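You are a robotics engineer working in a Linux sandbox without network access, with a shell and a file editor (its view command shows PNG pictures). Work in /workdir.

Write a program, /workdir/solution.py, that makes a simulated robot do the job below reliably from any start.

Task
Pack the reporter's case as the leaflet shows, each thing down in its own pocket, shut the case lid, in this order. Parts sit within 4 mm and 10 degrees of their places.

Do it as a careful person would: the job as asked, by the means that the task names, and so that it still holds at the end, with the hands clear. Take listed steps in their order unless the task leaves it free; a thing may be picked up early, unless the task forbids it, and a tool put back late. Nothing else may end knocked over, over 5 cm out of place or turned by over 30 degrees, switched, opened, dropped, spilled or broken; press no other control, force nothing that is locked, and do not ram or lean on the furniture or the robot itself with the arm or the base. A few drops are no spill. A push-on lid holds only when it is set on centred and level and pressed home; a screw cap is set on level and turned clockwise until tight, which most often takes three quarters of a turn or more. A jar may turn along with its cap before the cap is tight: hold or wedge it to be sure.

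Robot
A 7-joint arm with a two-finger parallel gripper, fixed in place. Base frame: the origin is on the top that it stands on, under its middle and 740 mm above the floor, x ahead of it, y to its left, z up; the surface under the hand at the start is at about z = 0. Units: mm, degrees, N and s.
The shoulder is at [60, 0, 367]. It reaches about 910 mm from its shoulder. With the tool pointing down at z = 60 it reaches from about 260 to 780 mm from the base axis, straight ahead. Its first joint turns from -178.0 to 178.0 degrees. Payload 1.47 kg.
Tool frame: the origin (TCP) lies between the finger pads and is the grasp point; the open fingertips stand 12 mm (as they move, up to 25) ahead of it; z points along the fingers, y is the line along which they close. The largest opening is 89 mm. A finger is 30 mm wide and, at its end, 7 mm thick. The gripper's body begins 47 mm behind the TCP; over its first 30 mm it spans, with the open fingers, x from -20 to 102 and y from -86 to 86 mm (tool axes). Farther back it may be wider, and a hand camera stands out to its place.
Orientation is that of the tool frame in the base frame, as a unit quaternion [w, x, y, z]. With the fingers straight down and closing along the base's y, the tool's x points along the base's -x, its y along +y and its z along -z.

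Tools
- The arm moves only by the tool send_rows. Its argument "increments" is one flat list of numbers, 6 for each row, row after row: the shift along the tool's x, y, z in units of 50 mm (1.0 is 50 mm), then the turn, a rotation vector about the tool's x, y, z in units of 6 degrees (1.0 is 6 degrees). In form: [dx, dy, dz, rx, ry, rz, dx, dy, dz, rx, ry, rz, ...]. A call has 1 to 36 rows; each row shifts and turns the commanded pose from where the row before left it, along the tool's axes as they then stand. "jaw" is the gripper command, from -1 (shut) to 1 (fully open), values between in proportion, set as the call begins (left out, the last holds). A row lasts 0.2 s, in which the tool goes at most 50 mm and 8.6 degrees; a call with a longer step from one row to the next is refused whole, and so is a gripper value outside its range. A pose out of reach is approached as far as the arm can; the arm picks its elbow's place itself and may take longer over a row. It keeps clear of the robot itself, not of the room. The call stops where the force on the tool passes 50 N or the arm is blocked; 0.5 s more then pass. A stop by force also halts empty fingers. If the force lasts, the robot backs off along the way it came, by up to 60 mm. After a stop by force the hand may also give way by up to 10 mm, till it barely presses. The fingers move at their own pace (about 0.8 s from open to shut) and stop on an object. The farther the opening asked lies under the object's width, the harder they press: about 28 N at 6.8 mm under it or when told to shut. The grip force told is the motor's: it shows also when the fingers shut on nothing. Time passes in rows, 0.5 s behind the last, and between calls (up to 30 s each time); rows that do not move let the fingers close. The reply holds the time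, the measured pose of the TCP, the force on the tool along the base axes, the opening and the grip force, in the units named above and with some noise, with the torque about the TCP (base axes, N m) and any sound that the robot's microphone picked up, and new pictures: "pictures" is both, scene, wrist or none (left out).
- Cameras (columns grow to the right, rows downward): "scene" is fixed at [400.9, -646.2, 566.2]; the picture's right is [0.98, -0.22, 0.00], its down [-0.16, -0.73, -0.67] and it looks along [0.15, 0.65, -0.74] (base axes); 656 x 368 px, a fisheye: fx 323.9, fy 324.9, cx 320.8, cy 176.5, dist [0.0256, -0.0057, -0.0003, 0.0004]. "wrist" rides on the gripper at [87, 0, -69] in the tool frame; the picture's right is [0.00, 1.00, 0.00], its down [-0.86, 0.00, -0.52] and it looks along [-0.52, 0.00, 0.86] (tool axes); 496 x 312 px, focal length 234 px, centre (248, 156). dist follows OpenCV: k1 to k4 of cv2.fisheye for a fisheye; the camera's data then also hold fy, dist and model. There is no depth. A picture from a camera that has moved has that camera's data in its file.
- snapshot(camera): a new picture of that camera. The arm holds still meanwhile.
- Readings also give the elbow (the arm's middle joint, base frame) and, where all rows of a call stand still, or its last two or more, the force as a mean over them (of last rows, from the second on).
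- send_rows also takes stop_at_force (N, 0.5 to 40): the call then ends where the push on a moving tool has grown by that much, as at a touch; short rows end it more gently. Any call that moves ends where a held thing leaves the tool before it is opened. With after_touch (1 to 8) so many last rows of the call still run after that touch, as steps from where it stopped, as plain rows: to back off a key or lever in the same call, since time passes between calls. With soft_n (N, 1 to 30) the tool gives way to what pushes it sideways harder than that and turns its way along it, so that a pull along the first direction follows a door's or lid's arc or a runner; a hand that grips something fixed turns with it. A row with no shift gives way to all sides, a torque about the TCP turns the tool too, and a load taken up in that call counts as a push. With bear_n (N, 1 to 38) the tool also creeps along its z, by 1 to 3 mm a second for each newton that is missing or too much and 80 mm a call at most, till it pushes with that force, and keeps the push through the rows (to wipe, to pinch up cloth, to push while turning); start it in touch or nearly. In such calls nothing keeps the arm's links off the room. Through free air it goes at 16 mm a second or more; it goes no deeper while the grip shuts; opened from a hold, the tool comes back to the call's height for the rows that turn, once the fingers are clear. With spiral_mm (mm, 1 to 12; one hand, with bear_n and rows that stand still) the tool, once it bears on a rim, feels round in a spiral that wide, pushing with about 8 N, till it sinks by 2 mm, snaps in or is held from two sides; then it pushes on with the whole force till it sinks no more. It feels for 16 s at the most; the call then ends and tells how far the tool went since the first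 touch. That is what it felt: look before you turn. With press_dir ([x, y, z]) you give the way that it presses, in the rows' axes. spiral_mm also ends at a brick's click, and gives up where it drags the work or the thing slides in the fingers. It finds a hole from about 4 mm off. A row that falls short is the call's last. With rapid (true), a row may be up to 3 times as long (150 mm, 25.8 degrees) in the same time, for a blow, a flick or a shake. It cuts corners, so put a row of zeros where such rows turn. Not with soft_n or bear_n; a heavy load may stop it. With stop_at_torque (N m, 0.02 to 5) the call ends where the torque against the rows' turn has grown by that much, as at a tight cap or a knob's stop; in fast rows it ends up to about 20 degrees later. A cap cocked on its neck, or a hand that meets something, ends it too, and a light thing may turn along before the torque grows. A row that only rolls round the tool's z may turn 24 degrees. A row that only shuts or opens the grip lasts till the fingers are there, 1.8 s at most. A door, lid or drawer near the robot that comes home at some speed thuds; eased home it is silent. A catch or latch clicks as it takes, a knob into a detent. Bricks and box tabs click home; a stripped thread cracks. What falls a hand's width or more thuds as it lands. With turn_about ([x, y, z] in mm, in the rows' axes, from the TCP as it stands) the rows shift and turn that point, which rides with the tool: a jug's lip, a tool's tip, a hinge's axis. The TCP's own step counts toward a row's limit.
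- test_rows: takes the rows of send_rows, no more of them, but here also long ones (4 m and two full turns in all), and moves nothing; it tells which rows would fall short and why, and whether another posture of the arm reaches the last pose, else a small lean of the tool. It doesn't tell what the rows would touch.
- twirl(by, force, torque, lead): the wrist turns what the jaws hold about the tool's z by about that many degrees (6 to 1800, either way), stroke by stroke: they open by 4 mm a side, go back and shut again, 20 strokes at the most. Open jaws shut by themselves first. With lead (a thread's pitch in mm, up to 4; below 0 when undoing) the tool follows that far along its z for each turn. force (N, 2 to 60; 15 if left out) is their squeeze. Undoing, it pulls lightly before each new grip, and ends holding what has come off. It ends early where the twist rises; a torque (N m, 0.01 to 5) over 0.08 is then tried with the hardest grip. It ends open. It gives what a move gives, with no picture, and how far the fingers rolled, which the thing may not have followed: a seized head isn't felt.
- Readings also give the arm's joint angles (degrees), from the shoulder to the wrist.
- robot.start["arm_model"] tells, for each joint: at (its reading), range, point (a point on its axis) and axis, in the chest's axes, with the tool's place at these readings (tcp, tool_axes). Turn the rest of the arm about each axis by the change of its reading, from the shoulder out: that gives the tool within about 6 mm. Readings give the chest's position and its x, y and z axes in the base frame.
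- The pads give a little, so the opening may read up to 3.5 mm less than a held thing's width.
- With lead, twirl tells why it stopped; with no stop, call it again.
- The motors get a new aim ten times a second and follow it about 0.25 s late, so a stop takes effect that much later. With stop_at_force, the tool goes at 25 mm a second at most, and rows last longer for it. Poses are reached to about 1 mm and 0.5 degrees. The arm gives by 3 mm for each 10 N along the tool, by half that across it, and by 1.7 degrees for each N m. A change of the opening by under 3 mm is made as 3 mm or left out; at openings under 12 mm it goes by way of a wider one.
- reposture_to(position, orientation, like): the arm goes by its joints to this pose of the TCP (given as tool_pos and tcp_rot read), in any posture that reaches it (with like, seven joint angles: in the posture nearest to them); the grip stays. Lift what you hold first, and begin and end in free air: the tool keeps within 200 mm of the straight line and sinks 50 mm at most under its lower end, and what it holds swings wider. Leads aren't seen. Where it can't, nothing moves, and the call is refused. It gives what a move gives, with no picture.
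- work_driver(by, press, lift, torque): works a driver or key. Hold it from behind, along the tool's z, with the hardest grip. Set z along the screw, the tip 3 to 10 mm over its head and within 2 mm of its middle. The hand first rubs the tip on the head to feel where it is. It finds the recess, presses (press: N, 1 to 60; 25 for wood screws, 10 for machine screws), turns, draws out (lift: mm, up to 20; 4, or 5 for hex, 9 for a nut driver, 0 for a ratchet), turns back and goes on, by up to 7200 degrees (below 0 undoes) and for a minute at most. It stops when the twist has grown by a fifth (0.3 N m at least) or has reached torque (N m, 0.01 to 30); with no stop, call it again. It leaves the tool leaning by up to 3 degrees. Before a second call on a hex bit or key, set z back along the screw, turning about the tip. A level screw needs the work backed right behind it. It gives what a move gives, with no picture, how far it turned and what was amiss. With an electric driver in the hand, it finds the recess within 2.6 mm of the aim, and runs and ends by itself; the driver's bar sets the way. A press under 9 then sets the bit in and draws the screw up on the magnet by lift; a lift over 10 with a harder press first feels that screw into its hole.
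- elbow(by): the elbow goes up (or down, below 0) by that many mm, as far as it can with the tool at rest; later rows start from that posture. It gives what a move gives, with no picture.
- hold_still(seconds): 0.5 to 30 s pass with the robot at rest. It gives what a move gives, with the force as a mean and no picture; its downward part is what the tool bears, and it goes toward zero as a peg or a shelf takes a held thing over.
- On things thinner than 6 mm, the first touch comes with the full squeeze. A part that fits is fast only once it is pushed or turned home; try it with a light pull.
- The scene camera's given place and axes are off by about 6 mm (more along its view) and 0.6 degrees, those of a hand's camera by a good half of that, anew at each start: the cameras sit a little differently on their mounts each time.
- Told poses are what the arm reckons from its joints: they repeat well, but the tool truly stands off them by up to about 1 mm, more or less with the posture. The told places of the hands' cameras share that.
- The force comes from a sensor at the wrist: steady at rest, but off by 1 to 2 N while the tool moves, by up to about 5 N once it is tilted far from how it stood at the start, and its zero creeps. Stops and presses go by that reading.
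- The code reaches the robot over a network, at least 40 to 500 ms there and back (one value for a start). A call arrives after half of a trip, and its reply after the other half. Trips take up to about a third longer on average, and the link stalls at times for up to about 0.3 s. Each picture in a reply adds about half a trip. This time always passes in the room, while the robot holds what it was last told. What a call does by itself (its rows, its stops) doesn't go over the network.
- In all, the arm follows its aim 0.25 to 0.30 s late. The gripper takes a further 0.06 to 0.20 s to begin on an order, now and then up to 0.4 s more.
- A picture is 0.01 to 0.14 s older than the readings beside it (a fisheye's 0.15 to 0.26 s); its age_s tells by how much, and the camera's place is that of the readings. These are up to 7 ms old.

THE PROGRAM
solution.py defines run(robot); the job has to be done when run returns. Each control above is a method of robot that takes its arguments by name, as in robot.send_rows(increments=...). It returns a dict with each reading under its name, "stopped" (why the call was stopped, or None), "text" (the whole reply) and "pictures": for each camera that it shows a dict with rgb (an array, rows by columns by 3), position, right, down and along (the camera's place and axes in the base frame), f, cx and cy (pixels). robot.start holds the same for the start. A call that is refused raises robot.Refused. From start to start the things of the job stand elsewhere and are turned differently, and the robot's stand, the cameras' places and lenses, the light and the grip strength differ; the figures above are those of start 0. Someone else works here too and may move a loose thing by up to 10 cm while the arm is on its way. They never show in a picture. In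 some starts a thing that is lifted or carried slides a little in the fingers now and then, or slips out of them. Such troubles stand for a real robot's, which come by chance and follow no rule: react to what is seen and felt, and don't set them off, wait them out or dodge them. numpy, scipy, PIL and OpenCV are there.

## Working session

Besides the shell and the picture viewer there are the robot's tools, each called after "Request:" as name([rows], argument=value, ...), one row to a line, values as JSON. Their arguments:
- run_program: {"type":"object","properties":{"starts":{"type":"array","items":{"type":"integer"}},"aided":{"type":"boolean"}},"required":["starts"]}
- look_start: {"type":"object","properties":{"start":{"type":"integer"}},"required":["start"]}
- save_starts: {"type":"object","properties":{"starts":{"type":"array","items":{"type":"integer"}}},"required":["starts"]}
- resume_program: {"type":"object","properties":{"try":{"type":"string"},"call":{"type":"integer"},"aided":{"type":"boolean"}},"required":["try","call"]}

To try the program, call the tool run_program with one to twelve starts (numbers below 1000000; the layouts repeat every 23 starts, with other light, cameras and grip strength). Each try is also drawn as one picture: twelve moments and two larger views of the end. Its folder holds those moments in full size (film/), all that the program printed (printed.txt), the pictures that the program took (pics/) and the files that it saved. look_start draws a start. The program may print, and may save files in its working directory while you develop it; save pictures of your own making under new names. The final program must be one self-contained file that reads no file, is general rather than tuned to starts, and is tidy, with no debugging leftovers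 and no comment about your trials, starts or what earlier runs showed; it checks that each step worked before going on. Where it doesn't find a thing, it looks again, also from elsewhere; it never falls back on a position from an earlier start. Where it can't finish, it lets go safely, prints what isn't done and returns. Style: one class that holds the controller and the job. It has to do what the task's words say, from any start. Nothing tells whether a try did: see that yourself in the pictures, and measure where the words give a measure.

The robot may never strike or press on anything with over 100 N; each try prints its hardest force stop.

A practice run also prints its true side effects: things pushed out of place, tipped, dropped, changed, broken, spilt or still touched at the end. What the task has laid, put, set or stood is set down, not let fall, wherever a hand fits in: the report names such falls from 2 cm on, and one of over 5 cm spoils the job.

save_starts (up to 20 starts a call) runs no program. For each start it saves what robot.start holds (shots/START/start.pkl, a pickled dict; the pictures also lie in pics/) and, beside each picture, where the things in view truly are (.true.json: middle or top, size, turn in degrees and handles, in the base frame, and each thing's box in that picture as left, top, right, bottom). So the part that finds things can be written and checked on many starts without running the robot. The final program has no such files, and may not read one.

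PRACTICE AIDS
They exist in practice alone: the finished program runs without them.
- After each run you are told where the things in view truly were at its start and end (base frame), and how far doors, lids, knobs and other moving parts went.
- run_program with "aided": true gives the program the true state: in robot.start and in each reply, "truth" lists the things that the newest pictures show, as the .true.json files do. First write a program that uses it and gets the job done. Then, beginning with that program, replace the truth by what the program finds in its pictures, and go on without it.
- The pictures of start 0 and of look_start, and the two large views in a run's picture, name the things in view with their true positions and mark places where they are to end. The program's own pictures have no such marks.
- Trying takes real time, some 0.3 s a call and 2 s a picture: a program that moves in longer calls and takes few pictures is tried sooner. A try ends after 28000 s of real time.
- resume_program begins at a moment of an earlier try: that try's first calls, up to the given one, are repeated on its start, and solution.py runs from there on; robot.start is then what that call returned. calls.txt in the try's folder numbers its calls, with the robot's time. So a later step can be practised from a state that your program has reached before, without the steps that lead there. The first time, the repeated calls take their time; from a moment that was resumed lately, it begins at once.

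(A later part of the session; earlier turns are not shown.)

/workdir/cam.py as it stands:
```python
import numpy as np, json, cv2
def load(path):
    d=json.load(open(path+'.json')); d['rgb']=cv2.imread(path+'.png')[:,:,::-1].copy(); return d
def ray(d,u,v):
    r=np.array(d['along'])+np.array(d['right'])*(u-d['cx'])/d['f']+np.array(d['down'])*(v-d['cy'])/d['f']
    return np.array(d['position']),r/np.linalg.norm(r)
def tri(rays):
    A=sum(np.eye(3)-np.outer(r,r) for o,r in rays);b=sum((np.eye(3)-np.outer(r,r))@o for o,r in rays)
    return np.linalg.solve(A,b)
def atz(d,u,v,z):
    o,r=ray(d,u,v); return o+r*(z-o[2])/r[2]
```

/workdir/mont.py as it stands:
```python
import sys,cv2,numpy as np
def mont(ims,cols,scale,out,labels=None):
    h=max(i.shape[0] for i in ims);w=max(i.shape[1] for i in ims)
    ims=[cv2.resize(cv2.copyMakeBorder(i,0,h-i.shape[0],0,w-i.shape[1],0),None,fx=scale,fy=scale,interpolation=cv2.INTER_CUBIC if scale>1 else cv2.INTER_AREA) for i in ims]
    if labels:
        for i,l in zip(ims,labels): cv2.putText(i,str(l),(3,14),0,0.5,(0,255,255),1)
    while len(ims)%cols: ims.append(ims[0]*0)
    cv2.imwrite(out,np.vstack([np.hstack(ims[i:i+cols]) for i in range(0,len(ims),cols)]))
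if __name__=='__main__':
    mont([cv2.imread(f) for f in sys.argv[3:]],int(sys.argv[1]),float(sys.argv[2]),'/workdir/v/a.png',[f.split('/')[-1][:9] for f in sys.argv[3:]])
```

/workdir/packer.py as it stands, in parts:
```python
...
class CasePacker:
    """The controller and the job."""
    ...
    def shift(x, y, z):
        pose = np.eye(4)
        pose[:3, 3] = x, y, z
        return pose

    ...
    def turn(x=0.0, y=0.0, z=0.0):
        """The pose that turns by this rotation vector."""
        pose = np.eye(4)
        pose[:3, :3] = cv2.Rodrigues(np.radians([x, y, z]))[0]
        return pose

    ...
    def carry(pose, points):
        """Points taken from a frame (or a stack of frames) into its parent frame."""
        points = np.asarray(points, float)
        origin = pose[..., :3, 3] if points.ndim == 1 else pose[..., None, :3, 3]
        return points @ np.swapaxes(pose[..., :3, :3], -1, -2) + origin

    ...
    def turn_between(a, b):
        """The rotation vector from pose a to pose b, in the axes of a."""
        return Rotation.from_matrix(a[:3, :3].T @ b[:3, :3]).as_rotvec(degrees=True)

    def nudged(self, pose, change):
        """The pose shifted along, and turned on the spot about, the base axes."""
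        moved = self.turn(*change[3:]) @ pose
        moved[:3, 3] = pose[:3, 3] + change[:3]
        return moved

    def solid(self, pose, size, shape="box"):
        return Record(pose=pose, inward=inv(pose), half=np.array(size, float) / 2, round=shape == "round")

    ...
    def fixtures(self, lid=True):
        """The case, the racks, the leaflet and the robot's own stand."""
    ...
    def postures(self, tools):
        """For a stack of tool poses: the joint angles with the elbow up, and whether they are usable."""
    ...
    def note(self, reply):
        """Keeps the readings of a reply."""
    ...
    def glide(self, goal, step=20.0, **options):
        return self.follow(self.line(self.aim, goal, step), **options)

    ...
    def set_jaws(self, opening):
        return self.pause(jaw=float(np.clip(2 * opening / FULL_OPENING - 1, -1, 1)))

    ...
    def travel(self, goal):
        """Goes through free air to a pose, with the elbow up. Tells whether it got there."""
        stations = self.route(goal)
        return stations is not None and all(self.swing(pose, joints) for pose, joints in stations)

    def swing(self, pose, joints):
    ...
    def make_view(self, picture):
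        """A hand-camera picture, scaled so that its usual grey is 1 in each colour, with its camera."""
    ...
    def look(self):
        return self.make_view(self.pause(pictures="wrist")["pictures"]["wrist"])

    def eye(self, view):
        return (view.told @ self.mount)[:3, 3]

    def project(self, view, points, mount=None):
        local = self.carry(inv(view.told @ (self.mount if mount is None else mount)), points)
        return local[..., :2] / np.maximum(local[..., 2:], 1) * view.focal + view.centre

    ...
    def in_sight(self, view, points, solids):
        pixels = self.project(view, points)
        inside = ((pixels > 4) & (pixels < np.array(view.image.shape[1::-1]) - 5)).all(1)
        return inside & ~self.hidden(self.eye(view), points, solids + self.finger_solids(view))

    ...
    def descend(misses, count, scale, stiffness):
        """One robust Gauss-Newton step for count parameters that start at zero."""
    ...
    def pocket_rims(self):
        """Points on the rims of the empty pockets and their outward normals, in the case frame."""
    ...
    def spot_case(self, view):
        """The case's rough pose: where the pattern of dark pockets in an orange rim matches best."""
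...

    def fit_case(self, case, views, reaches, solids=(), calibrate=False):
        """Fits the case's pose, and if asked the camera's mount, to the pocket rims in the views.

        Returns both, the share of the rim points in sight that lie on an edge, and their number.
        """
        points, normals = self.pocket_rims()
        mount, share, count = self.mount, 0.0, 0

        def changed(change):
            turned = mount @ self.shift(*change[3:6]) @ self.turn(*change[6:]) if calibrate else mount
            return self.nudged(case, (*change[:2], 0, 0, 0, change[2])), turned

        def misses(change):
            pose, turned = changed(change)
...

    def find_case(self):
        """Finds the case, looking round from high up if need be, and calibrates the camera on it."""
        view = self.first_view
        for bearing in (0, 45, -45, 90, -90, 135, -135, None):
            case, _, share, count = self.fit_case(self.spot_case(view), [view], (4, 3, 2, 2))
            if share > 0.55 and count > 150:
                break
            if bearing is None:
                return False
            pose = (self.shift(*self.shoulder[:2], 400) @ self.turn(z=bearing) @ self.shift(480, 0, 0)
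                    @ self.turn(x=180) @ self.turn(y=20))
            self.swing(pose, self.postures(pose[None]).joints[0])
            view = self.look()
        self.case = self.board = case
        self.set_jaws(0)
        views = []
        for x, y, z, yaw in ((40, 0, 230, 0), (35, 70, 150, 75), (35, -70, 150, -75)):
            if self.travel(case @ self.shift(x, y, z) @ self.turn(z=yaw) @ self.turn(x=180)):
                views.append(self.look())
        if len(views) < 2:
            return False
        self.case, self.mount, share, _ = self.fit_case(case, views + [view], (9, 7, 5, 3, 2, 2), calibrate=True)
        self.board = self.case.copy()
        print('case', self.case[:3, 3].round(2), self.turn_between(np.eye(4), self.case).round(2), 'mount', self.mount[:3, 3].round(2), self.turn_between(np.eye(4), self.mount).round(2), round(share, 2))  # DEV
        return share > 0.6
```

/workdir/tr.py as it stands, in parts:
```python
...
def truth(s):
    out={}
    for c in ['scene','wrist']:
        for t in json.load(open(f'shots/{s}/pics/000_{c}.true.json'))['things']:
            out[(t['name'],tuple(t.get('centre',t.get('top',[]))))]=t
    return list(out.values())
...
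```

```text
truly, at the start (base frame, mm): field recorder middle [513.0, -565.0, 25.0], turned 106.0 degrees; interview microphone middle [329.0, -520.0, 26.0], turned 90.0 degrees; teal battery pack middle [399.0, -540.0, 25.0], turned 114.0 degrees; green spare cell middle [453.0, -427.0, 35.0], turned 129.0 degrees; green spare cell middle [232.0, -530.0, 35.0], turned 83.0 degrees; green spare cell middle [192.0, -571.0, 7.0], turned -88.0 degrees; green spare cell middle [299.0, -534.0, 35.0], turned -57.0 degrees; barrel adaptor middle [305.0, 1.0, 36.0], turned -38.0 degrees; barrel adaptor middle [423.0, 101.0, 36.0], turned 110.0 degrees; barrel adaptor middle [378.0, 37.0, 36.0], turned -167.0 degrees; red card wallet middle [493.0, 201.0, 6.0], turned 102.0 degrees; blue card wallet middle [382.0, 91.0, 31.0], turned 81.0 degrees; white card wallet middle [425.0, 154.0, 31.0], turned -139.0 degrees; gaffer tape roll middle [465.0, -6.0, 23.0], turned -40.0 degrees; purple earphone pod middle [326.0, 173.0, 20.0], turned -149.0 degrees; yellow wind muff middle [544.0, -6.0, 33.0], turned 102.0 degrees
truly, at the end (base frame, mm): field recorder middle [513.0, -565.0, 25.0], turned 106.0 degrees; interview microphone middle [329.0, -520.0, 26.0], turned 90.0 degrees; teal battery pack middle [399.0, -540.0, 25.0], turned 114.0 degrees; green spare cell middle [453.0, -427.0, 35.0], turned 129.0 degrees; green spare cell middle [232.0, -530.0, 35.0], turned 83.0 degrees; green spare cell middle [192.0, -571.0, 7.0], turned -88.0 degrees; green spare cell middle [299.0, -534.0, 35.0], turned -57.0 degrees; barrel adaptor middle [305.0, 1.0, 36.0], turned -38.0 degrees; barrel adaptor middle [423.0, 101.0, 36.0], turned 110.0 degrees; barrel adaptor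 middle [378.0, 37.0, 36.0], turned -167.0 degrees; red card wallet middle [493.0, 201.0, 6.0], turned 102.0 degrees; blue card wallet middle [382.0, 91.0, 31.0], turned 81.0 degrees; white card wallet middle [425.0, 154.0, 31.0], turned -139.0 degrees; gaffer tape roll middle [465.0, -6.0, 23.0], turned -40.0 degrees; purple earphone pod middle [326.0, 173.0, 20.0], turned -149.0 degrees; yellow wind muff middle [544.0, -6.0, 33.0], turned 102.0 degrees
case [ 374.82 -241.57    0.  ] [ 0.    0.   -2.59] mount [ 5.5   2.01 -0.21] [ 0.68 -0.72  1.7 ] 0.34
False 14.7
10 1 [  46. -274.  322.] [-56.4  14.9  -1.9 121.7 -20.9  25.3  -2.9] 17.3 [ 0.  -0.4  0.2] 2.1
12 1 [ -36. -410.  311.] [-65.7  32.   -0.8  88.5   2.5  57.   12.3] 19.9 [ 0.1 -0.1  0.1] 2.7
14 1 [  14. -350.  400.] [-57.7  17.1  -0.8 105.9  -9.   37.7  28.1] 22.1 [ 0.  -0.2 -0.1] 1.9
16 1 [ -51. -285.  320.] [-51.8  28.3  -2.7  95.8 -14.2  52.1 114.8] 25.6 [-0.1 -0.3 -0.1] 3.1
18 1 [ 101. -145.  308.] [-29.7  55.6  -3.5  58.5 -34.7  90.2 164.1] 28.4 [-0.1 -0.1  0.2] 2.3
20 1 [ 45. 286. 322.] [ 20.8 -18.1   1.8 151.5 -17.7  51.4  73.2] 32.1 [ 0.1 -0.1 -0.1] 3.1
22 1 [-30. 424. 313.] [ 43.6 -31.5   0.3 166.8 -40.2  46.7  49.1] 34.4 [-0.2 -0.1 -0.3] 1.9
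24 1 [ 17. 364. 400.] [ 36.3 -32.6   1.9 157.8 -39.9  51.   80.5] 36.8 [ 0.  -0.1 -0.5] 1.9
26 1 [-55. 312. 319.] [ 34.9  -9.8   1.8 148.5 -39.   56.3 168. ] 40.4 [-0.2  0.1 -0.2] 2.6
28 1 [ 95. 171. 312.] [  2.9   6.7  -1.  123.2  -2.5  62.3 102.8] 43.6 [-0.1 -0.4  0.1] 2.5

start 20: the program ran to its end; ended at 49 s after 27 calls; force stops 0; side effects: none; picture: runs/007_start20/film.png
truly, at the start (base frame, mm): field recorder middle [787.0, 65.0, 24.0], turned 138.0 degrees; interview microphone middle [636.0, -100.0, 26.0], turned 135.0 degrees; teal battery pack middle [742.0, -46.0, 25.0], turned 84.0 degrees; green spare cell middle [519.0, -144.0, 25.0], turned 75.0 degrees; green spare cell middle [689.0, -102.0, 35.0], turned 6.0 degrees; green spare cell middle [596.0, -10.0, 35.0], turned 59.0 degrees; green spare cell middle [635.0, -147.0, 35.0], turned 21.0 degrees; barrel adaptor middle [390.0, 361.0, 36.0], turned 31.0 degrees; barrel adaptor middle [281.0, 224.0, 36.0], turned 155.0 degrees; barrel adaptor middle [146.0, 333.0, 36.0], turned 112.0 degrees; red card wallet middle [173.0, 452.0, 6.0], turned 33.0 degrees; blue card wallet middle [317.0, 400.0, 31.0], turned -91.0 degrees; white card wallet middle [339.0, 265.0, 31.0], turned -42.0 degrees; gaffer tape roll middle [415.0, 418.0, 23.0], turned 63.0 degrees; purple earphone pod middle [248.0, 384.0, 23.0], turned -27.0 degrees; yellow wind muff middle [320.0, 475.0, 33.0], turned -44.0 degrees
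truly, at the end (base frame, mm): field recorder middle [787.0, 65.0, 24.0], turned 138.0 degrees; interview microphone middle [636.0, -100.0, 26.0], turned 135.0 degrees; teal battery pack middle [742.0, -46.0, 25.0], turned 84.0 degrees; green spare cell middle [519.0, -144.0, 25.0], turned 75.0 degrees; green spare cell middle [689.0, -102.0, 35.0], turned 6.0 degrees; green spare cell middle [596.0, -10.0, 35.0], turned 59.0 degrees; green spare cell middle [635.0, -147.0, 35.0], turned 21.0 degrees; barrel adaptor middle [390.0, 361.0, 36.0], turned 31.0 degrees; barrel adaptor middle [281.0, 224.0, 36.0], turned 155.0 degrees; barrel adaptor middle [146.0, 333.0, 36.0], turned 112.0 degrees; red card wallet middle [173.0, 452.0, 6.0], turned 33.0 degrees; blue card wallet middle [317.0, 400.0, 31.0], turned -91.0 degrees; white card wallet middle [339.0, 265.0, 31.0], turned -42.0 degrees; gaffer tape roll middle [415.0, 418.0, 23.0], turned 63.0 degrees; purple earphone pod middle [248.0, 384.0, 23.0], turned -27.0 degrees; yellow wind muff middle [320.0, 475.0, 33.0], turned -44.0 degrees
case [474.12 141.67   0.  ] [ 0.    0.   44.82] mount [-4.54 -2.29  0.2 ] [-0.19 -0.08  0.29] 0.87
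True 15.4
10 1 [  54. -269.  318.] [ -0.7  17.7  -0.3 117.1 -31.9  30.6  22.1] 18.3 [ 0.2  0.1 -0.4] 2.1
12 1 [ -25. -411.  308.] [-10.2  34.6   0.2  83.9  -2.3  60.9  31. ] 21.1 [ 0.   0.2 -0.3] 2.7
14 1 [  25. -352.  400.] [ -1.1  21.5  -0.7  98.1 -16.7  45.   48.6] 23.7 [ 0.3 -0.2  0.1] 2.0
16 1 [ -51. -295.  319.] [  1.5  35.8  -1.8  82.4 -11.4  62.6 125.8] 27.4 [0.1 0.1 0.3] 3.1
18 1 [ 101. -155.  312.] [ 26.6  56.1  -1.7  62.6 -45.8  86.9 147. ] 30.2 [ 0.2 -0.1 -0.2] 2.2
20 1 [ 54. 292. 318.] [ 66.9   0.4   5.  132.3 -19.   56.3  82.4] 35.2 [-0.4 -0.2  0.3] 4.0
22 1 [-29. 434. 308.] [ 85.8 -12.    3.  151.9 -46.3  44.4  59.6] 37.9 [-0.3 -0.1  0.1] 2.2
24 1 [ 23. 374. 399.] [ 79.7 -20.7  -2.  149.6 -41.8  39.1  65.9] 41.0 [-0.1 -0.3  0.2] 2.7
26 1 [-46. 306. 321.] [ 77.5   4.6   3.1 131.5 -36.2  57.6 168.4] 45.9 [ 0.2 -0.3 -0.1] 3.2
28 1 [103. 167. 308.] [ 53.4  23.1  -1.5 100.5  -0.3  72.1 111.2] 49.2 [-0.3 -0.1 -0.4] 2.7
```

```bash
cd /workdir; python3 - <<'E'
s=open('src/50_case.py').read()
a=s.index("    def find_case(self):")
s=s[:a]+'''    def calibrate(self, views):
        """Finds the camera's true mount and the case's pose, which only together explain all views."""
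        points, sightings = self.pocket_rims()[0], []
        for view in views:
            case, mount, share, _ = self.fit_case(self.spot_case(view), [view], (7, 6, 5, 4, 3, 2), calibrate=True)
            if share > 0.6:
                seen = points[self.in_sight(view, self.carry(case, points), [])]
                sightings.append((view, seen, self.project(view, self.carry(case, seen), mount)))
        if len(sightings) < 3:
            return False

        def misses(change):
            case, mount = self.corrected(self.case, self.mount, change)
            return np.concatenate([(self.project(view, self.carry(case, seen), mount) - pixels).ravel()
                                   for view, seen, pixels in sightings])

        for scale in (20, 2):
            self.case, self.mount = self.corrected(self.case, self.mount, self.descend(misses, 9, scale, 0.05))
        self.case, self.mount, share, _ = self.fit_case(self.case, views, (3, 2, 2), calibrate=True)
        self.board = self.case.copy()
        self.say('case', self.case[:2, 3], self.turn_between(np.eye(4), self.case)[2], 'mount', self.mount[:3, 3], self.turn_between(np.eye(4), self.mount), share, len(sightings))  # DEV
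        return share > 0.6

    def find_case(self):
        """Finds the case, looking round from high up if need be, and calibrates the camera on it."""
        self.set_jaws(0)
        view = self.first_view
        for bearing in (0, 45, -45, 90, -90, 135, -135):
            case, _, share, count = self.fit_case(self.spot_case(view), [view], (4, 3, 2, 2))
            if share > 0.4 and count > 100:
                self.case = self.board = case
                views = [view]
                for x, y, z, yaw in ((35, 70, 150, 75), (40, 0, 230, 0), (35, -70, 150, -75)):
                    if self.travel(case @ self.shift(x, y, z) @ self.turn(z=yaw) @ self.turn(x=180)):
                        views.append(self.look())
                if self.calibrate(views):
                    return True
                self.glide(self.shift(0, 0, 400 - self.aim[2, 3]) @ self.aim)
            pose = (self.shift(*self.shoulder[:2], 400) @ self.turn(z=bearing) @ self.shift(480, 0, 0)
                    @ self.turn(x=180) @ self.turn(y=20))
            self.swing(pose, self.postures(pose[None]).joints[0])
            view = self.look()
        return False

'''
s=s.replace('''        def changed(change):
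            turned = mount @ self.shift(*change[3:6]) @ self.turn(*change[6:]) if calibrate else mount
            return self.nudged(case, (*change[:2], 0, 0, 0, change[2])), turned

''','').replace("changed(change)","self.corrected(case, mount, change)")
s=s.replace('''    def fit_case(self''','''    def corrected(self, case, mount, change):
        """The case's pose changed by three numbers, and the camera's mount by any six more."""
        if len(change) > 3:
            mount = mount @ self.shift(*change[3:6]) @ self.turn(*change[6:])
        return self.nudged(case, (*change[:2], 0, 0, 0, change[2])), mount

    def fit_case(self''')
open('src/50_case.py','w').write(s)
s=open('src/00_head.py').read()
s+='''    def say(self, *a): print('[%s]' % (len(getattr(self.robot, 'log', 'x')) - 1), *[np.round(x, 2).tolist() if isinstance(x, (float, np.ndarray, np.floating)) else x for x in a])  # DEV
'''
open('src/00_head.py','w').write(s)
E
cat > off.py <<'E'
"""offline helpers"""
import pickle,glob,os,time
os.system('cd /workdir; cat src/[0-8]*.py > packer.py')
from packer import *
from mont import mont
np.set_printoptions(suppress=True,linewidth=200)
def load(run,cal=True):
    log=pickle.load(open(run+'/log.pkl','rb'))
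    p=CasePacker(Record(start=log[0][2]));views=[];truth={}
    for i,(n,kw,r) in enumerate(log):
        if 'tool_pos' in r: p.note(r)
        for t in r.get('truth') or []: truth[(t['name'],tuple(t['centre']))]=t
        if 'wrist' in (r.get('pictures') or {}):
            v=p.make_view(r['pictures']['wrist']);v.rgb=r['pictures']['wrist']['rgb'];v.i=i;v.truth=r.get('truth');views.append(v)
    if cal:
        if os.path.exists(run+'/cal2.pkl'): p.case,p.mount=pickle.load(open(run+'/cal2.pkl','rb'));p.board=p.case
        else:
            p.case=p.fit_case(p.spot_case(views[0]),views[:1],(4,3,2,2))[0];p.calibrate(views[:4]);pickle.dump((p.case,p.mount),open(run+'/cal2.pkl','wb'))
    p.log=log
    return p,views,list(truth.values())
def wire(p,v,solids,s=2,im=None,col=(0,255,255)):
    if im is None: im=cv2.resize(v.rgb[:,:,::-1],None,fx=s,fy=s,interpolation=cv2.INTER_CUBIC)
    for so in solids:
        if so.round:
            a=np.linspace(0,2*np.pi,25);L=[np.c_[np.cos(a),np.sin(a),a*0+z] for z in (-1,1)]
        else:
            q=np.array([(-1,-1),(-1,1),(1,1),(1,-1),(-1,-1)]);L=[np.c_[q,np.full(5,z)] for z in (-1,1)]+[np.array([(*c,-1),(*c,1)]) for c in q[:4]]
        for l in L:
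            P=p.carry(so.pose,l*so.half)
            if (p.carry(inv(v.told),P)[:,2]<20).any(): continue
            u=(p.project(v,P)+.5)*s-.5
            cv2.polylines(im,[np.round(u*16).astype(np.int32)],False,col,1,cv2.LINE_AA,4)
    return im
SURVEYS=sorted(glob.glob('/workdir/runs/00[67]_start*'),key=lambda r:int(r.split('start')[1]))
E
python3 - <<'E'
from off import *
for r in SURVEYS: load(r)
p,V,T=load('runs/006_start12')
from cam import tri
def ray(v,u):
    C=v.told@p.mount;d=C[:3,:3]@np.r_[(np.array(u)-v.centre)/v.focal,1];return C[:3,3],d/norm(d)
ims=[wire(p,V[i],p.fixtures(),1.7) for i in (9,10,11,13)]
mont(ims,2,1,'v/a.png')
E
```

```text
[0] case [385.02, -234.78] -0.14 mount [0.61, -5.06, -7.89] [-0.25, -0.53, -0.01] 0.74 3
[0] case [384.41, -235.12] 0.04 mount [-3.5, -0.06, 1.64] [0.08, 0.16, 0.08] 0.88 4
[0] case [334.69, 384.77] 90.03 mount [-1.76, -4.01, -3.3] [-0.21, 0.05, 0.13] 0.76 3
[0] case [384.66, -234.67] -0.09 mount [0.71, -0.6, 7.04] [0.16, -0.3, 0.18] 0.89 3
[0] case [439.15, 106.08] 45.26 mount [-0.52, -0.84, -0.59] [0.07, 0.33, -0.44] 0.88 4
[0] case [334.85, 384.69] 90.19 mount [-0.73, 0.67, -2.97] [-0.26, 0.09, -0.36] 0.88 4
[0] case [473.41, 141.85] 45.1 mount [0.68, 0.63, -1.31] [-0.09, 0.49, -0.17] 0.82 3
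[0] case [544.91, 70.27] 44.94 mount [0.29, 0.26, -0.11] [0.28, -0.26, -0.07] 0.89 4
[0] case [473.85, 71.42] 44.73 mount [2.46, 1.09, -5.67] [-0.21, -0.12, 0.14] 0.8 4
[0] case [335.12, 385.16] 89.96 mount [3.49, -1.49, 4.03] [-0.12, -0.09, 0.17] 0.87 4
[0] case [474.18, 141.5] 45.1 mount [-1.65, -2.48, -0.99] [-0.06, -0.03, -0.41] 0.87 4
[0] case [385.06, -235.5] 0.29 mount [0.94, 2.93, -1.71] [-0.64, 0.14, -0.14] 0.85 4
[0] case [474.13, 141.67] 44.81 mount [-4.51, -2.26, 0.22] [-0.18, -0.09, 0.3] 0.87 4
```

View /workdir/v/a.png

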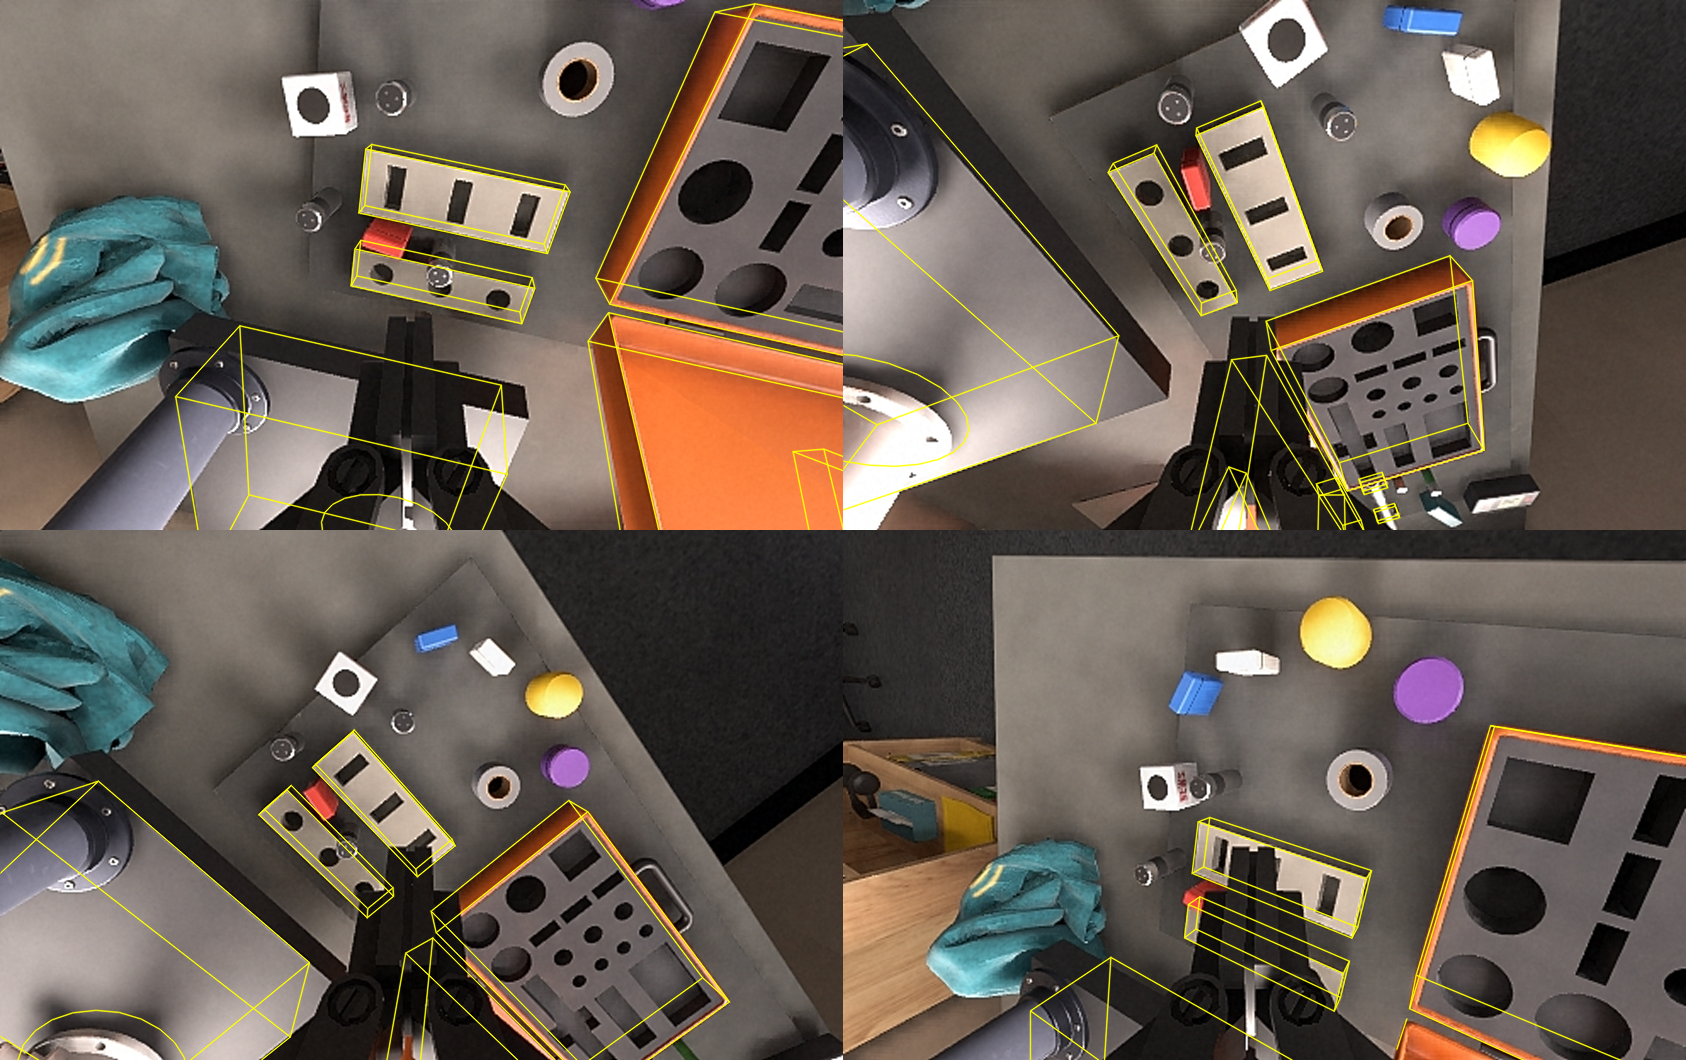

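```bash
cd /workdir; python3 - <<'E'
from off import *
from cam import tri
p,V,T=load('runs/006_start12')
def ray(k,u):
    v=V[(9,10,11,13)[k]];u=(np.array(u)-[843*(k%2),530*(k//2)])/1.7
    C=v.told@p.mount;d=C[:3,:3]@np.r_[(np.array(u)-v.centre)/v.focal,1];return C[:3,3],d/norm(d)
def atz(k,u,z):
    o,d=ray(k,u);return (o+d*(z-o[2])/d[2]).round()
print('corner',tri([ray(0,(528,418)),ray(1,(1166,397))]).round(),tri([ray(0,(522,385)),ray(1,(1170,366))]).round())
print('corner2',atz(0,(165,342),100),atz(0,(178,314),75))
print('flange',atz(0,(160,370),104),atz(0,(268,400),104),atz(0,(215,345),104),atz(2,(133,830),104),atz(2,(70,890),104),atz(2,(50,775),104))
C=inv(p.case)
print('table',p.carry(C,atz(3,(993,557),0)).round(),p.carry(C,atz(3,(1680,562),0)).round())
print('board',p.carry(C,atz(3,(1191,604),10)).round(),p.carry(C,atz(1,(1052,110),10)).round(),p.carry(C,atz(2,(470,560),10)).round())
print('shirt',[p.carry(C,atz(*a)).round() for a in [(0,(228,290),5),(0,(195,200),5),(0,(100,200),5),(2,(167,660),5)]])
ims=[]
for r in SURVEYS:
    p,V,T=load(r);v=V[-1]
    ims.append(wire(p,v,[p.solid(p.shift(-105,135,400),(50,50,600),'round'),p.solid(p.board@p.shift(-200,580,60),(200,260,120)),p.solid(p.shift(15,0,88),(330,360,25))],.85))
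mont(ims,4,1,'v/a.png',[r[-7:] for r in SURVEYS])
E
```

```text
corner [138. 215. 101.] [136. 218.  71.]
corner2 [-141.  208.  100.] [-147.  215.   75.]
flange [-146.  181.  104.] [-58. 176. 104.] [-98. 220. 104.] [-72. 207. 104.] [-71. 138. 104.] [-134.  198.  104.]
table [195. 690.   0.] [198.  90.   0.]
board [159. 398.  10.] [-154.  402.   10.] [158. 398.  10.]
shirt [array([-190.,  481.,    5.]), array([-101.,  507.,    5.]), array([-122.,  600.,    5.]), array([-103.,  506.,    5.])]
```

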